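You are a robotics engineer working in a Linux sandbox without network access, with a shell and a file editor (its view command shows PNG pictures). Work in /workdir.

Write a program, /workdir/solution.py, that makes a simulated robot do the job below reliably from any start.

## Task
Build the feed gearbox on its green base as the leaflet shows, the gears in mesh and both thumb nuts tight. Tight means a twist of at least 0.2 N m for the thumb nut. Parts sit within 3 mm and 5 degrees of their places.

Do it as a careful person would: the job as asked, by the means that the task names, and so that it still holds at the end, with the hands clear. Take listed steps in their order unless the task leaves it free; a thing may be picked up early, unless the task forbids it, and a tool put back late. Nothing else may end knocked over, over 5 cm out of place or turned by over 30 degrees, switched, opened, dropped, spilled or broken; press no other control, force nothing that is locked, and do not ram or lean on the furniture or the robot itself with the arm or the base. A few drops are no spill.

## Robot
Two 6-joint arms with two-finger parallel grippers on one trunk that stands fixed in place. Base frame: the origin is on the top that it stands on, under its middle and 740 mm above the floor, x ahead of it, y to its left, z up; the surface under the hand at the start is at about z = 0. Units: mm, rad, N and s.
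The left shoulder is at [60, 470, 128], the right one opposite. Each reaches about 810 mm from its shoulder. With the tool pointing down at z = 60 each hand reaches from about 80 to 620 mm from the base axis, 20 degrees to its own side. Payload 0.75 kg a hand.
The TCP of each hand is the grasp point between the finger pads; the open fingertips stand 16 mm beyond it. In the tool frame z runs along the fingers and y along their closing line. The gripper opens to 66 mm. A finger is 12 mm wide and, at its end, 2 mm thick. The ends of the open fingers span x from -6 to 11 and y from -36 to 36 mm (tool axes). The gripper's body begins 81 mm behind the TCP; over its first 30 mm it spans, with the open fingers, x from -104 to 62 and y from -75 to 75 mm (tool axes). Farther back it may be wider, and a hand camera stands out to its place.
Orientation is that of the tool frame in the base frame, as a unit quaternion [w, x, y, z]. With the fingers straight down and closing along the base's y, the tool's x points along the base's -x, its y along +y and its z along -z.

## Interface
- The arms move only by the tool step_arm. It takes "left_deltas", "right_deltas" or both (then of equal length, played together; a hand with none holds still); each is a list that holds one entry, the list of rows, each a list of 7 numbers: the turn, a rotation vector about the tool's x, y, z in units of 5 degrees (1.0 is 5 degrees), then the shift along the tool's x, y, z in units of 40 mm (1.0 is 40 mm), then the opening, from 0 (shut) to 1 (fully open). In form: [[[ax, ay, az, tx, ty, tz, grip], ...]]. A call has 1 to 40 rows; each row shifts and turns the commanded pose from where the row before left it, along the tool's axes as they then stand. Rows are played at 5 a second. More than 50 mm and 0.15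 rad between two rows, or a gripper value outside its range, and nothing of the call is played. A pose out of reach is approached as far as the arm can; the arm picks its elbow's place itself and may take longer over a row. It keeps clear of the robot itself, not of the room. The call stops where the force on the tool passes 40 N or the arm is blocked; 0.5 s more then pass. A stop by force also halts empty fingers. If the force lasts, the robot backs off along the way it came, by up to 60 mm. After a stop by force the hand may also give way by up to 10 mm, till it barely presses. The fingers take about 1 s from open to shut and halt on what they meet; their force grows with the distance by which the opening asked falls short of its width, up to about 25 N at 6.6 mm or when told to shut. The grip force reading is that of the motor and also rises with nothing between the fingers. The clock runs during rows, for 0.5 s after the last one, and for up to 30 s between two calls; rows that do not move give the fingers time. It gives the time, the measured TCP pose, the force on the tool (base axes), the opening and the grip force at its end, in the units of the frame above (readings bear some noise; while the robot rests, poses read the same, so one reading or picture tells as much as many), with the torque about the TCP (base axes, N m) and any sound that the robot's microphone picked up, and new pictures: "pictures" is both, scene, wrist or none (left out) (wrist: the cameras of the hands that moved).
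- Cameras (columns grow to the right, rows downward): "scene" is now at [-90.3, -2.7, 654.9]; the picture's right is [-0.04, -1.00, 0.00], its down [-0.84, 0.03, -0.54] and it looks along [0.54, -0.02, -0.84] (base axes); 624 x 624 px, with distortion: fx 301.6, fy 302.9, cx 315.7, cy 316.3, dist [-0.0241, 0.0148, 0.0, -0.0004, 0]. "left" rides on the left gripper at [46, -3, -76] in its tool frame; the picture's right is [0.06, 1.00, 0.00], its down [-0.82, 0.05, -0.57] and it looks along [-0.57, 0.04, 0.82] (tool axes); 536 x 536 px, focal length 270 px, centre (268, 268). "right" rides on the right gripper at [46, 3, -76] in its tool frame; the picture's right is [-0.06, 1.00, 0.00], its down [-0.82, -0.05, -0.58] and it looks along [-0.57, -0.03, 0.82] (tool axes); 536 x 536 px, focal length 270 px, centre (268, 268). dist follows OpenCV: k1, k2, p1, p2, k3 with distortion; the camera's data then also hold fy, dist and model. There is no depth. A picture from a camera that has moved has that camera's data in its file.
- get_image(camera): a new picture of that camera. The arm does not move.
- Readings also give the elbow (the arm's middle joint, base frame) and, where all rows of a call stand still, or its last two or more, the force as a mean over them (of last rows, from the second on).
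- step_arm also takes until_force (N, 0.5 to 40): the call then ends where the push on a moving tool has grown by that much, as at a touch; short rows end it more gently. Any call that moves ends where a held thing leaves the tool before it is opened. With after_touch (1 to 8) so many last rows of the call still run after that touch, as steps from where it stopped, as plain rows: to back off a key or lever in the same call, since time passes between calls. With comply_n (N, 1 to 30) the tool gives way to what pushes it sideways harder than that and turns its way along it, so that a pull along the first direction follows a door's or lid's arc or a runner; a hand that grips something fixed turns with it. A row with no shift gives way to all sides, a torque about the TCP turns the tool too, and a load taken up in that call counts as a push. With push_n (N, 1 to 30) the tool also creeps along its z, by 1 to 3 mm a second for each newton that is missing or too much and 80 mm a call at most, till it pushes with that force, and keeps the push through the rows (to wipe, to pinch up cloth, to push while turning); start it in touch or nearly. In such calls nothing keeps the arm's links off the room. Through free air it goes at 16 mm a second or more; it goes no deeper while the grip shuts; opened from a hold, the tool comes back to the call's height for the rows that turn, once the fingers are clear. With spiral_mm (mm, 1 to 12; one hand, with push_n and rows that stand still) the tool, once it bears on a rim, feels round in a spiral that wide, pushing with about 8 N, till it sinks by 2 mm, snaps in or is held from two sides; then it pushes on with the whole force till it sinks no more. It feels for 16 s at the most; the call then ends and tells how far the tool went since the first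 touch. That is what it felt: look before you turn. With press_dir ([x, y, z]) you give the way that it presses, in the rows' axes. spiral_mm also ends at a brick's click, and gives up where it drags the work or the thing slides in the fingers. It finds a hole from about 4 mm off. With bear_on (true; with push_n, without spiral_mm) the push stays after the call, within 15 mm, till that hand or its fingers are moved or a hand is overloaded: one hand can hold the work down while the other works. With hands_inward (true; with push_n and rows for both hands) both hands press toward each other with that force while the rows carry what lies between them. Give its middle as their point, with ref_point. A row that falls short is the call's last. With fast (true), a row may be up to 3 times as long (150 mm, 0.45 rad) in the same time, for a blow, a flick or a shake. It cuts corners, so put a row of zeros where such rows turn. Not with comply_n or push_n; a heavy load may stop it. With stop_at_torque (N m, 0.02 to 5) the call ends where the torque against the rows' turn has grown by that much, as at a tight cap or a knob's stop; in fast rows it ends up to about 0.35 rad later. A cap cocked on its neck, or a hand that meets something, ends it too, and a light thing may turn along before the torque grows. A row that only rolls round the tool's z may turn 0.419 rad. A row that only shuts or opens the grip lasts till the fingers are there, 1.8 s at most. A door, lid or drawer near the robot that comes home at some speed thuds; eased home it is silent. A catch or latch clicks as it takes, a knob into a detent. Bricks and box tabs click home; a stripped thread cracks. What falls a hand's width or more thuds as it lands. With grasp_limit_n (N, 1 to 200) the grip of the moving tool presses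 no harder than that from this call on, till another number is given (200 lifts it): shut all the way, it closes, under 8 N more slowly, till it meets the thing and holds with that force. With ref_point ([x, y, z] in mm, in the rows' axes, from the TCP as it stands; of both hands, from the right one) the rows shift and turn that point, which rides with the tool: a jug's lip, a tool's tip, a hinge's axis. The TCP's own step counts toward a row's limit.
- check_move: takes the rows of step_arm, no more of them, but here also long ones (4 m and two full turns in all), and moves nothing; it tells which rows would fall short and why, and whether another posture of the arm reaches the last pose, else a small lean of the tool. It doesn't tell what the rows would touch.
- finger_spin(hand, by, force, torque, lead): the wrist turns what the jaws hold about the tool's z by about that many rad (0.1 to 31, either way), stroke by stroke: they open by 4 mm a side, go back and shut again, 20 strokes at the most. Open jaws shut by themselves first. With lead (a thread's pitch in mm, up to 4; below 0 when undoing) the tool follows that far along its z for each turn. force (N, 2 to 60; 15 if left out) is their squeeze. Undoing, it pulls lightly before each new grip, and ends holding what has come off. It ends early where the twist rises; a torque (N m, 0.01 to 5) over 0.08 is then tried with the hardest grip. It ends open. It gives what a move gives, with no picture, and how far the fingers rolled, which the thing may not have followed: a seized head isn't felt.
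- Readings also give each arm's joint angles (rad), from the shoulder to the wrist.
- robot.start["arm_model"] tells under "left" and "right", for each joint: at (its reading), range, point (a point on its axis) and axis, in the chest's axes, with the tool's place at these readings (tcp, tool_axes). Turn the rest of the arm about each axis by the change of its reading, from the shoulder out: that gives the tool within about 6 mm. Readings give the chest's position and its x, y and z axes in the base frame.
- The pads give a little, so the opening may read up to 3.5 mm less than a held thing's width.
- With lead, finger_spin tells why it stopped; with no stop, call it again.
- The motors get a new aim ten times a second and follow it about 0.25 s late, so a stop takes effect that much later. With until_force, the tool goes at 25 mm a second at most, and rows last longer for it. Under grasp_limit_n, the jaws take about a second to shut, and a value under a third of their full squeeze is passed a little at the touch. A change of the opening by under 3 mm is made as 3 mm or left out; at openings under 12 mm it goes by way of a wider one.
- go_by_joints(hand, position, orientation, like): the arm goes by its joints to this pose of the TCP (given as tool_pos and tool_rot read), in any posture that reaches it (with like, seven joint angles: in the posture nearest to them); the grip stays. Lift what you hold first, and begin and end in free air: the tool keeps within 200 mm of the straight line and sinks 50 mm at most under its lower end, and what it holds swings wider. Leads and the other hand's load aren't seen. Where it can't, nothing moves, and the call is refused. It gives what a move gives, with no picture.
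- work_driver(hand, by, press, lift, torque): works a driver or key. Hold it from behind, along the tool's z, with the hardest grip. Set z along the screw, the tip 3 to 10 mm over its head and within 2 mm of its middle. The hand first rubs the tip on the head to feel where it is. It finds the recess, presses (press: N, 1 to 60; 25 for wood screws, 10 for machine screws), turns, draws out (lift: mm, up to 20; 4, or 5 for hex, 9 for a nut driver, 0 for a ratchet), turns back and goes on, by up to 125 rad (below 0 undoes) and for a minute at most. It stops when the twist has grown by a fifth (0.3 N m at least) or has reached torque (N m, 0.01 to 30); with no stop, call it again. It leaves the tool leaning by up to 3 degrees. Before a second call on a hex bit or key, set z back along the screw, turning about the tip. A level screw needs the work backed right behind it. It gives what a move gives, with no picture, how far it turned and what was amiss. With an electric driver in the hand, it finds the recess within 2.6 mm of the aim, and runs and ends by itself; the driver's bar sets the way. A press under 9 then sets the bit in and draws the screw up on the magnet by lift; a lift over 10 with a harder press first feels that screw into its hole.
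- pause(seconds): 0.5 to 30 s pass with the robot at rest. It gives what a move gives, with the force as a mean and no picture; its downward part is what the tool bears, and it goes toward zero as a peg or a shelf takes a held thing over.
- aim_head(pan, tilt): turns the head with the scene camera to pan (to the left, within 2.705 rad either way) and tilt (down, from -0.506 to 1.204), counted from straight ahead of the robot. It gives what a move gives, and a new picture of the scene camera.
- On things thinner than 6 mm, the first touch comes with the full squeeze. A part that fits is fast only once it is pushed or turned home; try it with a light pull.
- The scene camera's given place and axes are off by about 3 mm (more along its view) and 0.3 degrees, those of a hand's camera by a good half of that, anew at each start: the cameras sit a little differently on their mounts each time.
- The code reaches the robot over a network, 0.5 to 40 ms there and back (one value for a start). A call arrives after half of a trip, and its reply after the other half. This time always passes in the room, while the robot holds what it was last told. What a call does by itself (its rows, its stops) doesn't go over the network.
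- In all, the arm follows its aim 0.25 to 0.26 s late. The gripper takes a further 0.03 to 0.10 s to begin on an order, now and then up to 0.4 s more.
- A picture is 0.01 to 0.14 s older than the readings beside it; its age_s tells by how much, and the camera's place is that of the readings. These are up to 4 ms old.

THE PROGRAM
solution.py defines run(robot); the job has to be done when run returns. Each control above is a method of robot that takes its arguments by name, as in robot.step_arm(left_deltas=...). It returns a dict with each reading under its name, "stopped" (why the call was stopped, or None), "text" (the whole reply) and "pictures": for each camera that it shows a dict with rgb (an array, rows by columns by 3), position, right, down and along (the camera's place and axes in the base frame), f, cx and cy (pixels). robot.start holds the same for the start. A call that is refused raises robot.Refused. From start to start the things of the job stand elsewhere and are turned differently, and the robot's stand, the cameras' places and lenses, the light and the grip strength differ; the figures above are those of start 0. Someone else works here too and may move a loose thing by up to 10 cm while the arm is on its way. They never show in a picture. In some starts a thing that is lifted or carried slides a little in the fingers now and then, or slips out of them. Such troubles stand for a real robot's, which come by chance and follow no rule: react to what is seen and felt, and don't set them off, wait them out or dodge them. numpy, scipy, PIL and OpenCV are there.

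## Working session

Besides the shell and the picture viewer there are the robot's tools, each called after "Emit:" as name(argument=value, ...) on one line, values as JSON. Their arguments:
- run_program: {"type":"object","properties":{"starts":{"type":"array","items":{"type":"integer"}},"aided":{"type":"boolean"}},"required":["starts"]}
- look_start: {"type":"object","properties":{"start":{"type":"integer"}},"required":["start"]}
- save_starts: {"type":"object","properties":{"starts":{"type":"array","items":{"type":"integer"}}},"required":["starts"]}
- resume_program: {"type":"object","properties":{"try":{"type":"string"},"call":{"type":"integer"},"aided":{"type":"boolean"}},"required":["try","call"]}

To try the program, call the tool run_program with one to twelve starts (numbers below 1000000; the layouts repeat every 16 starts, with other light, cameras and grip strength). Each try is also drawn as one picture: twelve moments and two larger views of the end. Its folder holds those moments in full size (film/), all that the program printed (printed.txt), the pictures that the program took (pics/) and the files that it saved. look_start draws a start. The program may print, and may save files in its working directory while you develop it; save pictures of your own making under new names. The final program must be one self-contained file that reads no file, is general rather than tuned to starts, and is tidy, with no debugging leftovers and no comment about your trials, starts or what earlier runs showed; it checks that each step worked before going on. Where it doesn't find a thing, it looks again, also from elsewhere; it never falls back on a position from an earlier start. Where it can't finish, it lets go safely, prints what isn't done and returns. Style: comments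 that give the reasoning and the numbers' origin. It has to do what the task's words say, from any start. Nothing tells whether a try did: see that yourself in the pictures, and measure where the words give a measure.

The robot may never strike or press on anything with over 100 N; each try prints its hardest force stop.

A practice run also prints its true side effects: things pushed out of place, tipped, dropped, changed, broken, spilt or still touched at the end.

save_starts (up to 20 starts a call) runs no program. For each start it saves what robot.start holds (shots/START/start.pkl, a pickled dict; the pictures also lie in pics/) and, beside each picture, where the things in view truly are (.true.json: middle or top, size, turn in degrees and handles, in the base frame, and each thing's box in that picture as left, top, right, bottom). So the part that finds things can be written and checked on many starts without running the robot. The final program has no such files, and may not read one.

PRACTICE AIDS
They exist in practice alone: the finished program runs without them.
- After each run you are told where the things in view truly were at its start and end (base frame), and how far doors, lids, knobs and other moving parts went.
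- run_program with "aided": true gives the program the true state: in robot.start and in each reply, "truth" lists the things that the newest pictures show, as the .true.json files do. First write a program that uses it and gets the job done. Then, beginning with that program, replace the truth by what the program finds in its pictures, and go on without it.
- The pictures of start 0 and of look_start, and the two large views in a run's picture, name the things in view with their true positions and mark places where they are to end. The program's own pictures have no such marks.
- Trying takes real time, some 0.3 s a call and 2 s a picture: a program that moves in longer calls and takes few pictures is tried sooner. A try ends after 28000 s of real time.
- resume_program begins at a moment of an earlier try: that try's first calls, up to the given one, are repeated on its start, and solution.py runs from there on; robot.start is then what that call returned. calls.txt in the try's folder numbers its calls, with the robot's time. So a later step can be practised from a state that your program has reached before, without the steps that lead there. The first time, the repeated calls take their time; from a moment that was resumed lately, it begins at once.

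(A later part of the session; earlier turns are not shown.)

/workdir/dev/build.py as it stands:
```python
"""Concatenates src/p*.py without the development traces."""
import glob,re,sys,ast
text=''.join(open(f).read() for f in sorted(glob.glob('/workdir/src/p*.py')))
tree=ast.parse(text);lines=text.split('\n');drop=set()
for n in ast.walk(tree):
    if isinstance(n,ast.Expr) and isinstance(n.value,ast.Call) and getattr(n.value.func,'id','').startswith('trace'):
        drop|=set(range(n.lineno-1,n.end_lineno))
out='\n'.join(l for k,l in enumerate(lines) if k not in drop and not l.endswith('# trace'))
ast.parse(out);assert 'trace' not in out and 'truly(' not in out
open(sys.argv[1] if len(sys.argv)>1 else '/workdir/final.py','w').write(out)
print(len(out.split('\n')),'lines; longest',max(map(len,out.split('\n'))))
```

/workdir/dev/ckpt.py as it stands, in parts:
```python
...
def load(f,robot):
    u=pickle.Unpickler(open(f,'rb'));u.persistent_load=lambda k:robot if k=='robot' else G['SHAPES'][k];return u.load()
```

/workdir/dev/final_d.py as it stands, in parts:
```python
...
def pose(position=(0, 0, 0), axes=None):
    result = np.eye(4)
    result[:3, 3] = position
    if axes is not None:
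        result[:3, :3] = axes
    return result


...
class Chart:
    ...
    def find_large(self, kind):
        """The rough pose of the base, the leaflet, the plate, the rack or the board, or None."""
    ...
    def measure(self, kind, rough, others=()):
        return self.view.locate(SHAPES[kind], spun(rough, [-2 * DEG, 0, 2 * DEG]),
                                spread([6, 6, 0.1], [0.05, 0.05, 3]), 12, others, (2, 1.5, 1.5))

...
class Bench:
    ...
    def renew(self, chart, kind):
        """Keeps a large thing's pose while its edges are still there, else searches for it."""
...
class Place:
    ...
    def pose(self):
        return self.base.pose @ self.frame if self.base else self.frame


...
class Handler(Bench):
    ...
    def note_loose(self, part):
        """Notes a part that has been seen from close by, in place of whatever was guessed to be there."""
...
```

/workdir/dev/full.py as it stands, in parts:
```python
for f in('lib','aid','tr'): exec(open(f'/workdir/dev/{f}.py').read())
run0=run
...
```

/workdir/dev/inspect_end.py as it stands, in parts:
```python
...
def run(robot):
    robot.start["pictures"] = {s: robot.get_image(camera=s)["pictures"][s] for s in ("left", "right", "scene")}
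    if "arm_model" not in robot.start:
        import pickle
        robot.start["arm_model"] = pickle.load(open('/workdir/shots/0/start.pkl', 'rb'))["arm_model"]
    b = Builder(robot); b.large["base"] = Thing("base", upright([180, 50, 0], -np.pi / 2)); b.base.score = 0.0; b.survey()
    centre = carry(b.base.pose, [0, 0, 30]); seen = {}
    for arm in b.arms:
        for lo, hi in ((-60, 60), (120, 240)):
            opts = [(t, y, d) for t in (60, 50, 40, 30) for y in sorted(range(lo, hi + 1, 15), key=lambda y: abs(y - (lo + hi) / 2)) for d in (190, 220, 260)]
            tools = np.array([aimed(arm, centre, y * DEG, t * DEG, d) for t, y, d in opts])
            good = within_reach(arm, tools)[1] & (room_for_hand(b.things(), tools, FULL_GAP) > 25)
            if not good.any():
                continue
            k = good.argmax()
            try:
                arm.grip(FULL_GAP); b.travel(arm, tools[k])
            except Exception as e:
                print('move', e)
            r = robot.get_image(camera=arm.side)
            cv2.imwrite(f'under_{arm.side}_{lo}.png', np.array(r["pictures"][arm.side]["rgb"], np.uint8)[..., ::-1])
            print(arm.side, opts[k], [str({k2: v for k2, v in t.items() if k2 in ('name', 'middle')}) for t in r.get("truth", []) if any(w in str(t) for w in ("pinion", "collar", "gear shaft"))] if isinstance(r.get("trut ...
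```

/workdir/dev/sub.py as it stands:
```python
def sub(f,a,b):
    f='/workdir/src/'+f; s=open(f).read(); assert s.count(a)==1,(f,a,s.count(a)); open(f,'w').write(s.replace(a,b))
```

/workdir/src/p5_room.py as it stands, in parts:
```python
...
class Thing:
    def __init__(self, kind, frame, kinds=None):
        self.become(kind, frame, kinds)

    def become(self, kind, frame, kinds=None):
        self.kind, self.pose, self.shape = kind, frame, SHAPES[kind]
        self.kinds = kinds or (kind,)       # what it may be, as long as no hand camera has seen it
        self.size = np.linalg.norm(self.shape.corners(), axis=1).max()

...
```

```bash
cd /workdir; grep -n "Thing(\|note_loose(" solution.py; sed -n '/    def candidates/,/^    def /p' solution.py; sed -n '/    def fetch/,/    def enter/p' solution.py | head -90; sed -n '/^class Thing/,/^def clearance/p' solution.py
```

```text
1170:        self.robot_parts = [Thing("pole", pose())] + [Thing("foot", pose(arm.shoulder * [1, 1, 0])) for arm in self.arms]
1241:            self.large["rest"] = Thing("rest", self.large["plate"].pose @ pose([0, 0, -REST_TOP]))
1249:        self.loose = self.identified + [Thing(kind, rack.pose @ pose(place)) for kind, place in self.slots if rack]
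1268:        self.suspects.append(Thing(part.kind, pose([*point[:2], self.support(point)])))
1293:            self.large[kind] = Thing(kind, frame)
1309:        return Thing(kinds[0], pose(chart.raised(cell, level + middle) - middle * UP), kinds)
1577:            if room[k] > 18 and self.plan(Thing(part.kind, spot.pose), place):
1594:        self.note_loose(part)
1654:            centre, lowest = Thing(kind, found.pose).middle, carry(found.pose, shape.corners())[:, 2].min()
1687:                middle = Thing(kind, found.pose).middle
1693:            self.note_loose(Thing(kind, likeliest(finds).pose))
1703:        return self.hunt(kind, [Thing(kind, pose(point + self.support(point) * UP)) for point in points], 0.62)
1815:    def note_loose(self, part):
1878:        self.note_loose(part)
1937:            arm.part, part.pose = None, resting(kind, [*Thing(kind, arm.tool @ arm.hold).middle[:2], 0], lean, yaw)
1938:            self.note_loose(part)
2182:        part = left or Thing(place.kind, place.pose)
    def candidates(self, place, stuck):
        """The loose things that may be the part for this place: the surest first, then the nearest."""
        return sorted((thing for thing in self.things(*self.fitted, *stuck) if place.kind in thing.kinds),
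                      key=lambda thing: (thing.kinds.index(place.kind), len(thing.kinds), thing not in self.identified,
                                         np.linalg.norm(thing.pose[:3, 3] - place.pose[:3, 3])))

    # ---------------------------------------------------------------- measuring at the base

    def register(self, arm, held=()):
    def fetch(self, place):
        """Brings a hand to hold a part for this place, and returns its arm."""
        stuck = []
        # Where the survey shows none, the head looks from other angles, then the spots at which a hand
        # camera saw nothing or something else get a second look, and last the hands search the whole table.
        remedies = [lambda: self.survey(0.35), lambda: self.survey(-0.35), self.survey_afresh, lambda: self.search(place.kind)]
        for _ in range(20):
            self.survey()
            suspects, self.suspects = self.suspects, []
            if suspects and place.kind != "plate" and self.hunt(place.kind, suspects):
                continue
            parts = self.candidates(place, stuck)
            while remedies and not parts and not stuck:
                remedies.pop(0)()
                parts = self.candidates(place, stuck)
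            if not parts:
                self.nudge(first_of(stuck, NOT_FOUND))
                stuck = []
                continue
            part = parts[0]
            part.become(place.kind, part.pose, part.kinds)
            # If no one grip suits both ends of the way, the part goes by way of a spot on the table.
            goals = itertools.chain([place], [] if part.tumbled else self.free_spots(part, place))
            goal = next((goal for goal in goals if self.plan(part, goal)), None)
            if goal:
                arm = self.pick_up(part, goal)
                if arm and part.tumbled:
                    self.stand_up(arm)
                elif arm and goal is not place:
                    self.set_aside(arm, goal)
                elif arm:
                    return arm
            else:
                # It takes two looks that agree before the hand may push at a thing.
                seen, middle = part in self.identified or part.kind == "plate", part.middle
                view = self.view_of(middle)
                found = self.examine(view, part, 30) if view else self.dismiss(part)
                if found and seen and np.linalg.norm(part.middle - middle) < 5:
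                    stuck.append(part)
        raise Trouble("it could not be picked up")

    def candidates(self, place, stuck):
        """The loose things that may be the part for this place: the surest first, then the nearest."""
        return sorted((thing for thing in self.things(*self.fitted, *stuck) if place.kind in thing.kinds),
                      key=lambda thing: (thing.kinds.index(place.kind), len(thing.kinds), thing not in self.identified,
                                         np.linalg.norm(thing.pose[:3, 3] - place.pose[:3, 3])))

    # ---------------------------------------------------------------- measuring at the base

    def register(self, arm, held=()):
        """Measures the held part, the base and what stands on it in one picture, so that what is
        left of the arm's errors drops out between them."""
        view, tip, held = arm.look(), carry(arm.tool, TIP), list(held)
        if arm.part:
            self.check_hold(arm, view)
            held = [(arm.part.shape, arm.tool @ arm.hold)]
        others = held + self.near(tip, self.base)
        level = upright(self.base.pose[:3, 3] * [1, 1, 0], yaw_of(self.base.pose))
        found = view.fit(self.base.shape, self.base.pose, spread([2, 2, 1.2], [0.3, 0.3, 0.6]), others, level, tip,
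                         (6, 4, 3, 2, 1.5, 1.5))
        if found.score < 0.6:
            pushed = view.locate(self.base.shape, spun(level, np.arange(-9, 10, 3) * DEG),
                                 spread([10, 10, 1.2], [0.3, 0.3, 3]), 25, others)
            found = pushed if pushed.score > found.score + 0.1 else found
        if found.score < 0.45:
            raise Trouble("the base is not where it was")
        self.move(self.base, found.pose)
        for part in self.fitted:
            if part.kind in ("shaft", "double gear", "plate"):
                seen = self.measure_fitted(view, part, held)
                if seen.score > 0.55 and seen.count > 40:
                    self.note_fitted(part, seen.pose)
        return view

    def note_fitted(self, part, seen):
        """A part on its seat is at a known height and level, whatever the picture says; only a shaft leans."""
        position = [*seen[:2, 3], part.place.pose[2, 3]]
        part.pose = pose(position, seen[:3, :3] if part.kind == "shaft" else turned_like(part.place.pose, seen)[:3, :3])
        if part not in self.fitted:
            self.fitted.append(part)
            self.suspects = []

    def measure_fitted(self, view, part, held=(), height=0.0):
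        """A part at its place or so far above it. A shaft can lean by 2 degrees in its hole."""
        others = list(held) + self.near(part.pose[:3, 3], part)
        expected = shifted(turned_like(part.place.pose, part.pose), height * UP)
        if part.kind == "shaft":
            return view.fit(part.shape, expected, spread([0.2, 0.2, 1], [1.2, 1.2, 0.01]), others, None,
                            carry(expected, 8 * UP), (6, 4, 3, 2, 1.5))
        if part.shape.teeth:
class Thing:
    def __init__(self, kind, frame, kinds=None):
        self.become(kind, frame, kinds)

    def become(self, kind, frame, kinds=None):
        self.kind, self.pose, self.shape = kind, frame, SHAPES[kind]
        self.kinds = kinds or (kind,)       # what it may be, as long as no hand camera has seen it
        self.size = np.linalg.norm(self.shape.corners(), axis=1).max()

    @property
    def middle(self):
        return carry(self.pose, self.shape.corners()[:, 2].max() / 2 * UP)

    @property
    def tumbled(self):
        return lean_of(self.pose) > 38 * DEG


def clearance(things, points):
```

```bash
cd /workdir; sed -n 1582,1598p solution.py; echo ...; sed -n 1668,1704p solution.py; echo ...; sed -n 1868,1880p solution.py; echo ...; sed -n 2178,2202p solution.py; grep -n "\.score = \|known\.score\|thing\.score\|part\.score" solution.py
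```

```text
    def examine(self, view, part, reach):
        """Measures a loose part in a hand camera's picture and settles what it is and how it lies."""
        others = self.near(part.middle, part)
        found = {kind: self.find_resting(view, part, kind, reach, others) for kind in part.kinds}
        # The double gear's edges agree 0.9 as well as the output gear's or better if it is there, and 0.65 as
        # well if it is not; a low par puts the line between. From below they look alike, so a fallen one is favoured.
        kind = max(found, key=lambda name: evidence(found[name], found.values(), 0.3 if "gear" in name else 0.7)
                   * (1.5 if name == part.kind and name in self.fallen else 1))
        if not convincing(kind, found[kind]) or found[kind].count < 25:
            return self.dismiss(part)
        self.forget(part)
        part.become(kind, found[kind].pose)
        self.note_loose(part)
        return True

    def find_resting(self, view, part, kind, reach, others):
        """A part of this kind about where the given one is thought to be, however it rests."""
...
        if np.isinf(merit):
            return None
        arm.opening = FULL_GAP
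        self.failed_grips.append(tool)      # if another look is needed, it is to be from elsewhere
        self.travel(arm, tool, pictures="wrist")
        return arm.look()

    def hunt(self, kind, guesses, enough=np.inf):
        """Looks for a part where these guesses put it, until one agrees well enough, and notes the
        likeliest find."""
        finds = []
        while guesses and all(find.score < enough for find in finds):
            view, first = self.view_of(guesses[0].middle), guesses[0]
            shown = [guess for guess in guesses if view and (guess is first or in_clear_view(view, guess.middle))]
            guesses = [guess for guess in guesses[1:] if guess not in shown]
            for guess in shown:
                known = [thing for thing in self.things() if kind not in thing.kinds or len(thing.kinds) == 1]
                others = self.near(guess.middle, *set(self.things()) - set(known))
                found = self.find_resting(view, guess, kind, 32, others)
                middle = Thing(kind, found.pose).middle
                # Only the rack holds a part inside itself.
                apart = clearance([thing for thing in known if thing.kind != "rack"], middle) > 3
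                if convincing(kind, found) and found.count > 45 and apart and not self.was_dismissed(middle):
                    finds.append(found)
        if finds:
            self.note_loose(Thing(kind, likeliest(finds).pose))
        return bool(finds)

    def search(self, kind):
        """Goes over the whole table with the hand cameras, which see what is hidden from the head."""
        if kind == "plate":     # it is too long to be hidden
            return False
        points = [np.array([x, y, 0.0]) for x in range(30, 531, 50) for y in range(-450, 451, 50)]
        points.sort(key=lambda point: np.linalg.norm(point - self.fallen.get(kind, self.base.pose[:3, 3])))
        self.fallen.setdefault(kind, points[0])
        return self.hunt(kind, [Thing(kind, pose(point + self.support(point) * UP)) for point in points], 0.62)

...

    def set_aside(self, arm, place):
        """Puts the part on the table. The soft arm presses with about 2 N for the last 5 mm."""
        goal = place.pose @ upright([0, 0, 0], self.bring(arm, place, yaws_for(place.kind)))
        with contextlib.suppress(Trouble):      # it has to be put down however it is held
            self.check_hold(arm, arm.look())
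        arm.follow(arm.line(shifted(goal, 6 * UP) @ inverse(arm.hold), 8))
        arm.follow(arm.line(shifted(goal, -5 * UP) @ inverse(arm.hold), 2), rest=2)
        part, arm.part = arm.part, None
        part.pose = shifted(goal, ((arm.tool @ arm.hold) - goal)[:3, 3] * [1, 1, 0])
        self.note_loose(part)
        arm.grip(open_gap(part.kind, 4))
        arm.lift(LOOK_HEIGHT)
...

    def find_at(self, arm, place, left):
        """The part that the hand camera sees at the place or above it, or None. `left` is the
        part that the fingers have just let go of there, if any."""
        part = left or Thing(place.kind, place.pose)
        part.place = place
        if np.linalg.norm((arm.tool - place.pose)[:2, 3]) > 60:
            arm.opening = open_gap(part.kind, 7)
            self.travel(arm, shifted(self.grip_at(arm, part), (place.depth + 30) * UP), pictures="wrist")
        view = self.register(arm, [(part.shape, part.pose)] if left else [])
        heights = {0, LEDGES.get(place.kind, 6), np.clip((part.pose - place.pose)[2, 3], 0, place.depth)}
        # A reading above the seat has to fit clearly better.
        tries = [(0.1 * (height > 0), self.measure_fitted(view, part, height=height)) for height in heights]
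        seen = best_after_margins(tries)
        part.pose = seen.pose
        # An empty place agrees by up to 0.4, but a hole of the plate with a shaft in it by 0.65, against a bush's 0.9.
        return part if seen.score > (0.35 if left else 0.75 if part.kind == "bush" else 0.48) else None

    def grip_at(self, arm, part):
        """A tool pose that grips a part at its place or above it."""
        if part.kind == "nut":
            return shifted(self.stroke_range(arm, part.place)[0], (part.pose - part.place.pose)[:3, 3])
        plan = self.plan(part, part.place, [arm])
        if not plan:
            raise Trouble(f"the hand has no room to take the {part.kind} again")
1277:            if check.score > 0.6 * known.score:
1294:            self.large[kind].score = sighting.score
1498:        found.score = 0.0
```

```bash
cd /workdir; cat > /tmp/attr.py <<'EOF'
import ast,collections,builtins,symtable
src=open('/workdir/dev/final_d.py').read();tree=ast.parse(src)
init=collections.defaultdict(set);late=collections.defaultdict(list)
for c in [n for n in tree.body if isinstance(n,ast.ClassDef)]:
    for f in [n for n in c.body if isinstance(n,ast.FunctionDef)]:
        for n in ast.walk(f):
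            if isinstance(n,ast.Attribute) and isinstance(n.ctx,ast.Store):
                if f.name in('__init__','become') and getattr(n.value,'id','')=='self': init[c.name].add(n.attr)
                else: late[n.attr].append((ast.unparse(n.value),c.name+'.'+f.name))
for f in [n for n in tree.body if isinstance(n,ast.FunctionDef)]:
    for n in ast.walk(f):
        if isinstance(n,ast.Attribute) and isinstance(n.ctx,ast.Store): late[n.attr].append((ast.unparse(n.value),f.name))
for k,v in init.items(): print(k,sorted(v))
print()
for k,v in late.items(): print(k,sorted({a if a!='self' else 'self:'+b for a,b in v}))
g={};exec(src,g)
def walk(t):
    for s in t.get_symbols():
        if s.is_global() and s.is_referenced() and s.get_name() not in g and not hasattr(builtins,s.get_name()): print('UNDEFINED',t.get_name(),s.get_name())
    for c in t.get_children(): walk(c)
walk(symtable.symtable(src,'s','exec'))
import pickle,glob,numpy as np
sc=[]
for f in sorted(glob.glob('/workdir/shots/*/start.pkl'))[:16]:
    ch=g['Chart'](g['View'](pickle.load(open(f,'rb'))['pictures']['scene']));r=ch.find_large('plate')
    if r is not None: sc.append(round(float(ch.measure('plate',r).score),2))
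print('plate scores from the head',sc,np.median(sc))
EOF
python3 /tmp/attr.py; grep -n "\.place\b" solution.py
```

```text
Shape ['barrels', 'boxes', 'faces', 'points', 'rounds', 'tangents', 'teeth']
View ['blind', 'camera', 'centre', 'directions', 'dist', 'faint', 'focal', 'layers', 'picture', 'rgb', 'size']
Sighting ['count', 'pose', 'score', 'weight']
Arm ['aim', 'answers', 'axes', 'errors', 'first_hold', 'hold', 'lead', 'limits', 'lost', 'mount', 'opening', 'origins', 'part', 'rest', 'robot', 'roll', 'shoulder', 'side', 'sightings', 'sizes', 'slack', 'usual', 'zero']
Thing ['kind', 'kinds', 'pose', 'shape', 'size']
Chart ['bright', 'free', 'red', 'view', 'yellow']
Bench ['arms', 'chart', 'dismissed', 'doubts', 'failed_grips', 'fallen', 'fitted', 'identified', 'large', 'loose', 'place', 'robot', 'robot_parts', 'slots', 'suspects']
Place ['base', 'depth', 'frame', 'kind', 'rise', 'tilts']

points ['self:Shape.edge']
tangents ['self:Shape.edge']
blind ['view']
directions ['view']
errors ['self:Arm.refit']
reply ['self:Arm.note']
angles ['self:Arm.note']
gap ['self:Arm.note']
command ['self:Arm.guess_command', 'self:Arm.play']
lost ['arm', 'self:Arm.play']
part ['arm', 'self:Arm.play']
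opening ['arm', 'self:Arm.grip']
aim ['self:Arm.follow', 'self:Arm.settle']
lead ['self:Arm.settle']
slack ['self:Arm.follow']
camera ['view']
chart ['self:Bench.survey']
free ['chart']
loose ['self:Bench.survey', 'self:Handler.forget']
identified ['self:Bench.survey_afresh', 'self:Handler.forget']
dismissed ['self:Bench.survey_afresh']
suspects ['self:Bench.suspect', 'self:Builder.fetch', 'self:Builder.note_fitted']
score ['found', 'self.large[kind]']
pose ['arm.part', 'left', 'moved', 'nut', 'part']
first_hold ['arm']
hold ['arm']
slots ['self:Handler.forget']
large ['self:Handler.forget']
place ['nut', 'part', 'self:Builder.fit_part']
UNDEFINED top kind
UNDEFINED top y
UNDEFINED top z
UNDEFINED top x
UNDEFINED top width
UNDEFINED top height
plate scores from the head [0.95, 0.92, 0.91, 0.93, 0.91, 0.92, 0.93, 0.93, 0.93, 0.92, 0.89, 0.92, 0.94, 0.92, 0.93, 0.91] 0.92
1048:        red, green, blue = cv2.split(view.sample(logs, view.project(self.place(cells))))
1052:        self.free = np.uint8(view.shows(view.project(self.place(cells))))
1063:        return self.view.on_level(self.view.project(self.place(cell)), height)
1181:        self.place = None       # where the part that is being worked on belongs
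2062:        position = [*seen[:2, 3], part.place.pose[2, 3]]
2063:        part.pose = pose(position, seen[:3, :3] if part.kind == "shaft" else turned_like(part.place.pose, seen)[:3, :3])
2071:        expected = shifted(turned_like(part.place.pose, part.pose), height * UP)
2101:            if shaft.kind == "shaft" and place.kind != "plate" and shaft.place.frame[0, 3] == place.frame[0, 3] and height > 14:
2183:        part.place = place
2199:            return shifted(self.stroke_range(arm, part.place)[0], (part.pose - part.place.pose)[:3, 3])
2200:        plan = self.plan(part, part.place, [arm])
2258:        nut.place, nut.pose = place, arm.tool @ arm.hold
2334:        self.place, arm, troubled, searches = place, None, False, 0
2382:        if self.place and len(self.fitted) < len(STEPS):
2383:            steps = [functools.partial(step, self.place) for step in (self.release, self.put_down)] + steps
```

```bash
cd /workdir; sed -n 1705,1795p solution.py; sed -n 1826,1868p solution.py
```

```text
    def pick_up(self, part, place):
        """Takes the part in a grip that suits the place. Returns the arm, or None if the hand
        camera shows that the survey was wrong about the part."""
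        _, arm, tool = self.plan(part, place)
        arm.opening = open_gap(part.kind, 7)
        with self.trying(tool):
            self.travel(arm, shifted(tool, LOOK_HEIGHT * UP), pictures="wrist")
        found = self.examine(arm.look(), part, 16)
        if not found:
            self.failed_grips.append(tool)      # glare may be to blame, so a later look is from elsewhere
        # A second look, from just over the part, has to bear out the one that the hand was aimed by.
        for _ in range(3):
            plan = found and part.kind == place.kind and self.plan(part, place, [arm])
            if not plan:
                break
            planned, tool, arm.opening = part.pose, plan[2], taking_gap(part)
            change = change_between(arm.tool, tool)
            with self.trying(tool):
                if np.linalg.norm(change[3:]) > 20 * DEG or np.hypot(*change[:2]) > 25:
                    self.travel(arm, shifted(tool, LOOK_HEIGHT * UP))
                arm.follow(arm.line(shifted(tool, 24 * UP), 10), pictures="wrist")
            found = self.examine(arm.look(), part, 5)
            if found and np.linalg.norm((part.pose - planned)[:3, 3]) < 6 and part.pose[:3, 2] @ planned[:3, 2] > 0.96:
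                seen = part.pose if part.kind == "plate" else turned_like(part.pose, planned)
                with self.trying(tool):
                    self.close_on(arm, part, seen @ inverse(planned) @ tool)
                self.forget(part)
                arm.lift(LOOK_HEIGHT, pictures="wrist")
                self.check_hold(arm, arm.look())
                return arm
            arm.lift(LOOK_HEIGHT - 24)
        return None

    def close_on(self, arm, part, tool):
        """Lowers the open fingers round the part, to this tool pose, and closes them."""
        arm.come_down(tool, (8, 0), within=1.1)
        if np.linalg.norm(arm.miss(tool)[:3]) > 4:
            raise Trouble(f"the {arm.side} hand did not get down to the {part.kind}")
        arm.grip(0)
        width, height = (TURNING_GRIPS if part.tumbled else GRIPS)[part.kind]
        # The pads give a little, so the opening reads up to 3.5 mm less than the width.
        if not -4 < arm.gap - width < 2:
            raise Trouble(f"the fingers closed to {arm.gap} mm, which is not the {part.kind}'s width")
        arm.part, arm.hold = part, inverse(arm.tool) @ part.pose
        arm.hold[1, 3] -= carry(arm.hold, height * UP)[1]    # closing has centred it
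        arm.first_hold = arm.hold

    def pushes(self, part, length):
        """The ways to shift a part so far over the table that it can then be gripped, as (merit, arm,
        tool pose, opening, shift). The shut fingertips push it from behind. Beside a board, they may
        instead pinch the edge that stands above the board, which is too little to lift it by."""
        start, others = part.pose, self.things(part)
        corners = carry(start, part.shape.corners())
        axes = np.array([hand_axes(yaw, tilt) for yaw in np.arange(12) * np.pi / 6 for tilt in TILTS[:7]])
        pinching = np.array([pose([*part.middle[:2], BOARD_TOP + 2 + 5 * abs(a[2, 0])] - a @ TIP, a) for a in axes])
        grips = [] if part.tumbled or corners[:, 2].max() < BOARD_TOP + 4 else [(pinching, taking_gap(part))]
        # The long plate only goes straight when it is pushed square to an edge.
        bearings = yaw_of(start) + np.arange(4) * np.pi / 2 if part.kind == "plate" else np.arange(24) * np.pi / 12
        for way in map(heading, bearings):
            rubs = clearance(others, corners + 5 * UP + np.linspace(0, length, 8)[:, None, None] * way).min(1)
            part.pose = shifted(start, length * way)
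            then = rubs.min() > min(rubs[0], 0) - 2 and self.plan(part, Place(part.kind, part.pose))
            part.pose = start
            if not then:
                continue
            behind = corners.mean(0) + (((corners - corners.mean(0)) @ way).min() - 12) * way
            pushing = np.array([pose([*behind[:2], corners[:, 2].min() + 4] - a @ TIP, a) for a in axes])
            for (tools, gap), arm in itertools.product([(pushing, 0)] + grips, self.arms):
                shift = (length + 8 * (gap == 0)) * way
                merit = (self.merit(arm, self.things(), tools, gap, LOOK_HEIGHT, -2 * (gap == 0))
                         + self.merit(arm, others, np.array([shifted(tool, shift) for tool in tools]), gap, LOOK_HEIGHT, -2))
                if np.isfinite(merit.max()):
                    # Along its axis a lying part slides, across it it would roll away.
                    worth = merit.max() + 0.5 * then[0] + 3 * rubs.min() + 10 * abs(way @ start[:3, 2])
                    yield worth, arm, tools[merit.argmax()], gap, shift

    def nudge(self, part):
        """Shifts a part that no grip can lift out onto the open table."""
        options = (option for length in (35, 65, 100, 140)
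                   for option in sorted(self.pushes(part, length), key=lambda option: -option[0]))
        allowed = (option[1:] for option in options if option[1].may_descend(option[2], LOOK_HEIGHT, option[3]))
        arm, tool, gap, shift = first_of(allowed, "no hand can get at it")
        arm.opening = gap
        with self.trying(tool):
            self.travel(arm, shifted(tool, LOOK_HEIGHT * UP))
            arm.come_down(tool, (24, 8, 0), within=1.5)
            arm.grip(0)
            self.forget(part)
            part.pose = shifted(part.pose, shift)
            arm.lost = part, part.middle
            arm.follow(arm.line(shifted(tool, shift), 4))
    def check_hold(self, arm, view):
        """Measures where the part sits in the fingers. As a rule it is where it was taken. It can
        also sink between the pads or swivel, but such a reading has to fit clearly better."""
        shape = looks_of(arm.part.kind, arm.part.pose)
        axes, taken = arm.tool[:3, :3], arm.tool @ arm.first_hold
        pinch = carry(arm.tool, pinch_point(arm.part.kind))
        others, reaches = self.near(pinch), (5, 3, 2, 1.5, 1.5)
        found = steady = view.fit(shape, arm.tool @ arm.hold, spread([1, 0.4, 0.8], [0.6, 0.8, 2], axes),
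                                  others, taken, pinch, reaches)
        sunk = clearest(view.fit(shape, shifted(taken, -drop * UP), spread([0.6, 0.6, 5], [0.8, 0.8, 2]),
                                 others, None, pinch, reaches) for drop in (2, 5, 8, 12, 16))
        if sunk.score > steady.score + 0.025 and (taken - sunk.pose)[2, 3] > 2.3:
            found = sunk
        if found.score < 0.6:
            starts = [changed(taken, np.r_[axes @ [x, 0, z], axes[:, 1] * swivel * DEG], pinch)
                      for x, z, swivel in itertools.product((-4, 0, 4), (0, 5), (-14, 0, 14))]
            swivelled = clearest(view.fit(shape, start, spread([3, 0.4, 3], [1.5, 8, 4], axes),
                                          others, None, pinch, (8, *reaches)) for start in starts)
            if swivelled.score > found.score + 0.15:
                found = swivelled
        if found.score > 0.3:
            arm.hold = inverse(arm.tool) @ found.pose
            arm.first_hold = arm.first_hold if found is steady else arm.hold
        elif not arm.part.tumbled:      # to be stood up, a part need not be measured finely
            raise Trouble(f"the {arm.part.kind} can't be made out in the fingers")

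    # ---------------------------------------------------------------- setting down

    def best_yaw(self, arm, place, yaws):
        """The most convenient of these yaws for the held part at the place, or None if none will do."""
        tools = spun(place.pose, yaws) @ inverse(arm.hold)
        merit = self.merit(arm, self.things(), tools, open_gap(place.kind, 4), place.rise, -2.5)
        return yaws[merit.argmax()] if np.isfinite(merit.max()) else None

    def bring(self, arm, place, yaws):
        """Carries the part over its place, turned by one of these yaws, which it returns."""
        yaw = self.best_yaw(arm, place, yaws)
        if yaw is None:
            raise Trouble("the hand can't set it down in this grip")
        tool = place.pose @ upright([0, 0, 0], yaw) @ inverse(arm.hold)
        self.travel(arm, shifted(tool, place.rise * UP), pictures="wrist")
        return yaw
```

```bash
cd /workdir; cat > /tmp/e.py <<'EOF'
exec(open('/workdir/dev/sub.py').read())
sub('p5_room.py','''    def __init__(self, kind, frame, kinds=None):
        self.become(kind, frame, kinds)
''','''    def __init__(self, kind, frame, kinds=None):
        self.score = 0.9    # how well its edges agree in the head camera's picture; this is usual in full view
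        self.become(kind, frame, kinds)
''')
EOF
python3 /tmp/e.py; python3 dev/build.py solution.py; cp solution.py dev/final_e.py; diff dev/final_d.py solution.py
cat > /tmp/t.py <<'EOF'
import pickle,types
for f in ('final_d','final_e'):
    g={};exec(open(f'/workdir/dev/{f}.py').read(),g)
    st=pickle.load(open('/workdir/shots/0/start.pkl','rb'));b=g['Builder'](types.SimpleNamespace(start=st))
    ch=g['Chart'](g['View'](st['pictures']['scene']))
    b.note_loose(g['Thing']('plate',ch.measure('plate',ch.find_large('plate')).pose))
    try: b.renew(ch,'plate');print(f,'ok',b.large['plate'].pose[:3,3].round())
    except Exception as e: print(f,repr(e))
EOF
python3 -B /tmp/t.py; rm -rf __pycache__
```

```text
2403 lines; longest 128
940a941
>         self.score = 0.9    # how well its edges agree in the head camera's picture; this is usual in full view
final_d AttributeError("'Thing' object has no attribute 'score'")
final_e ok [246. 113.  20.]
```

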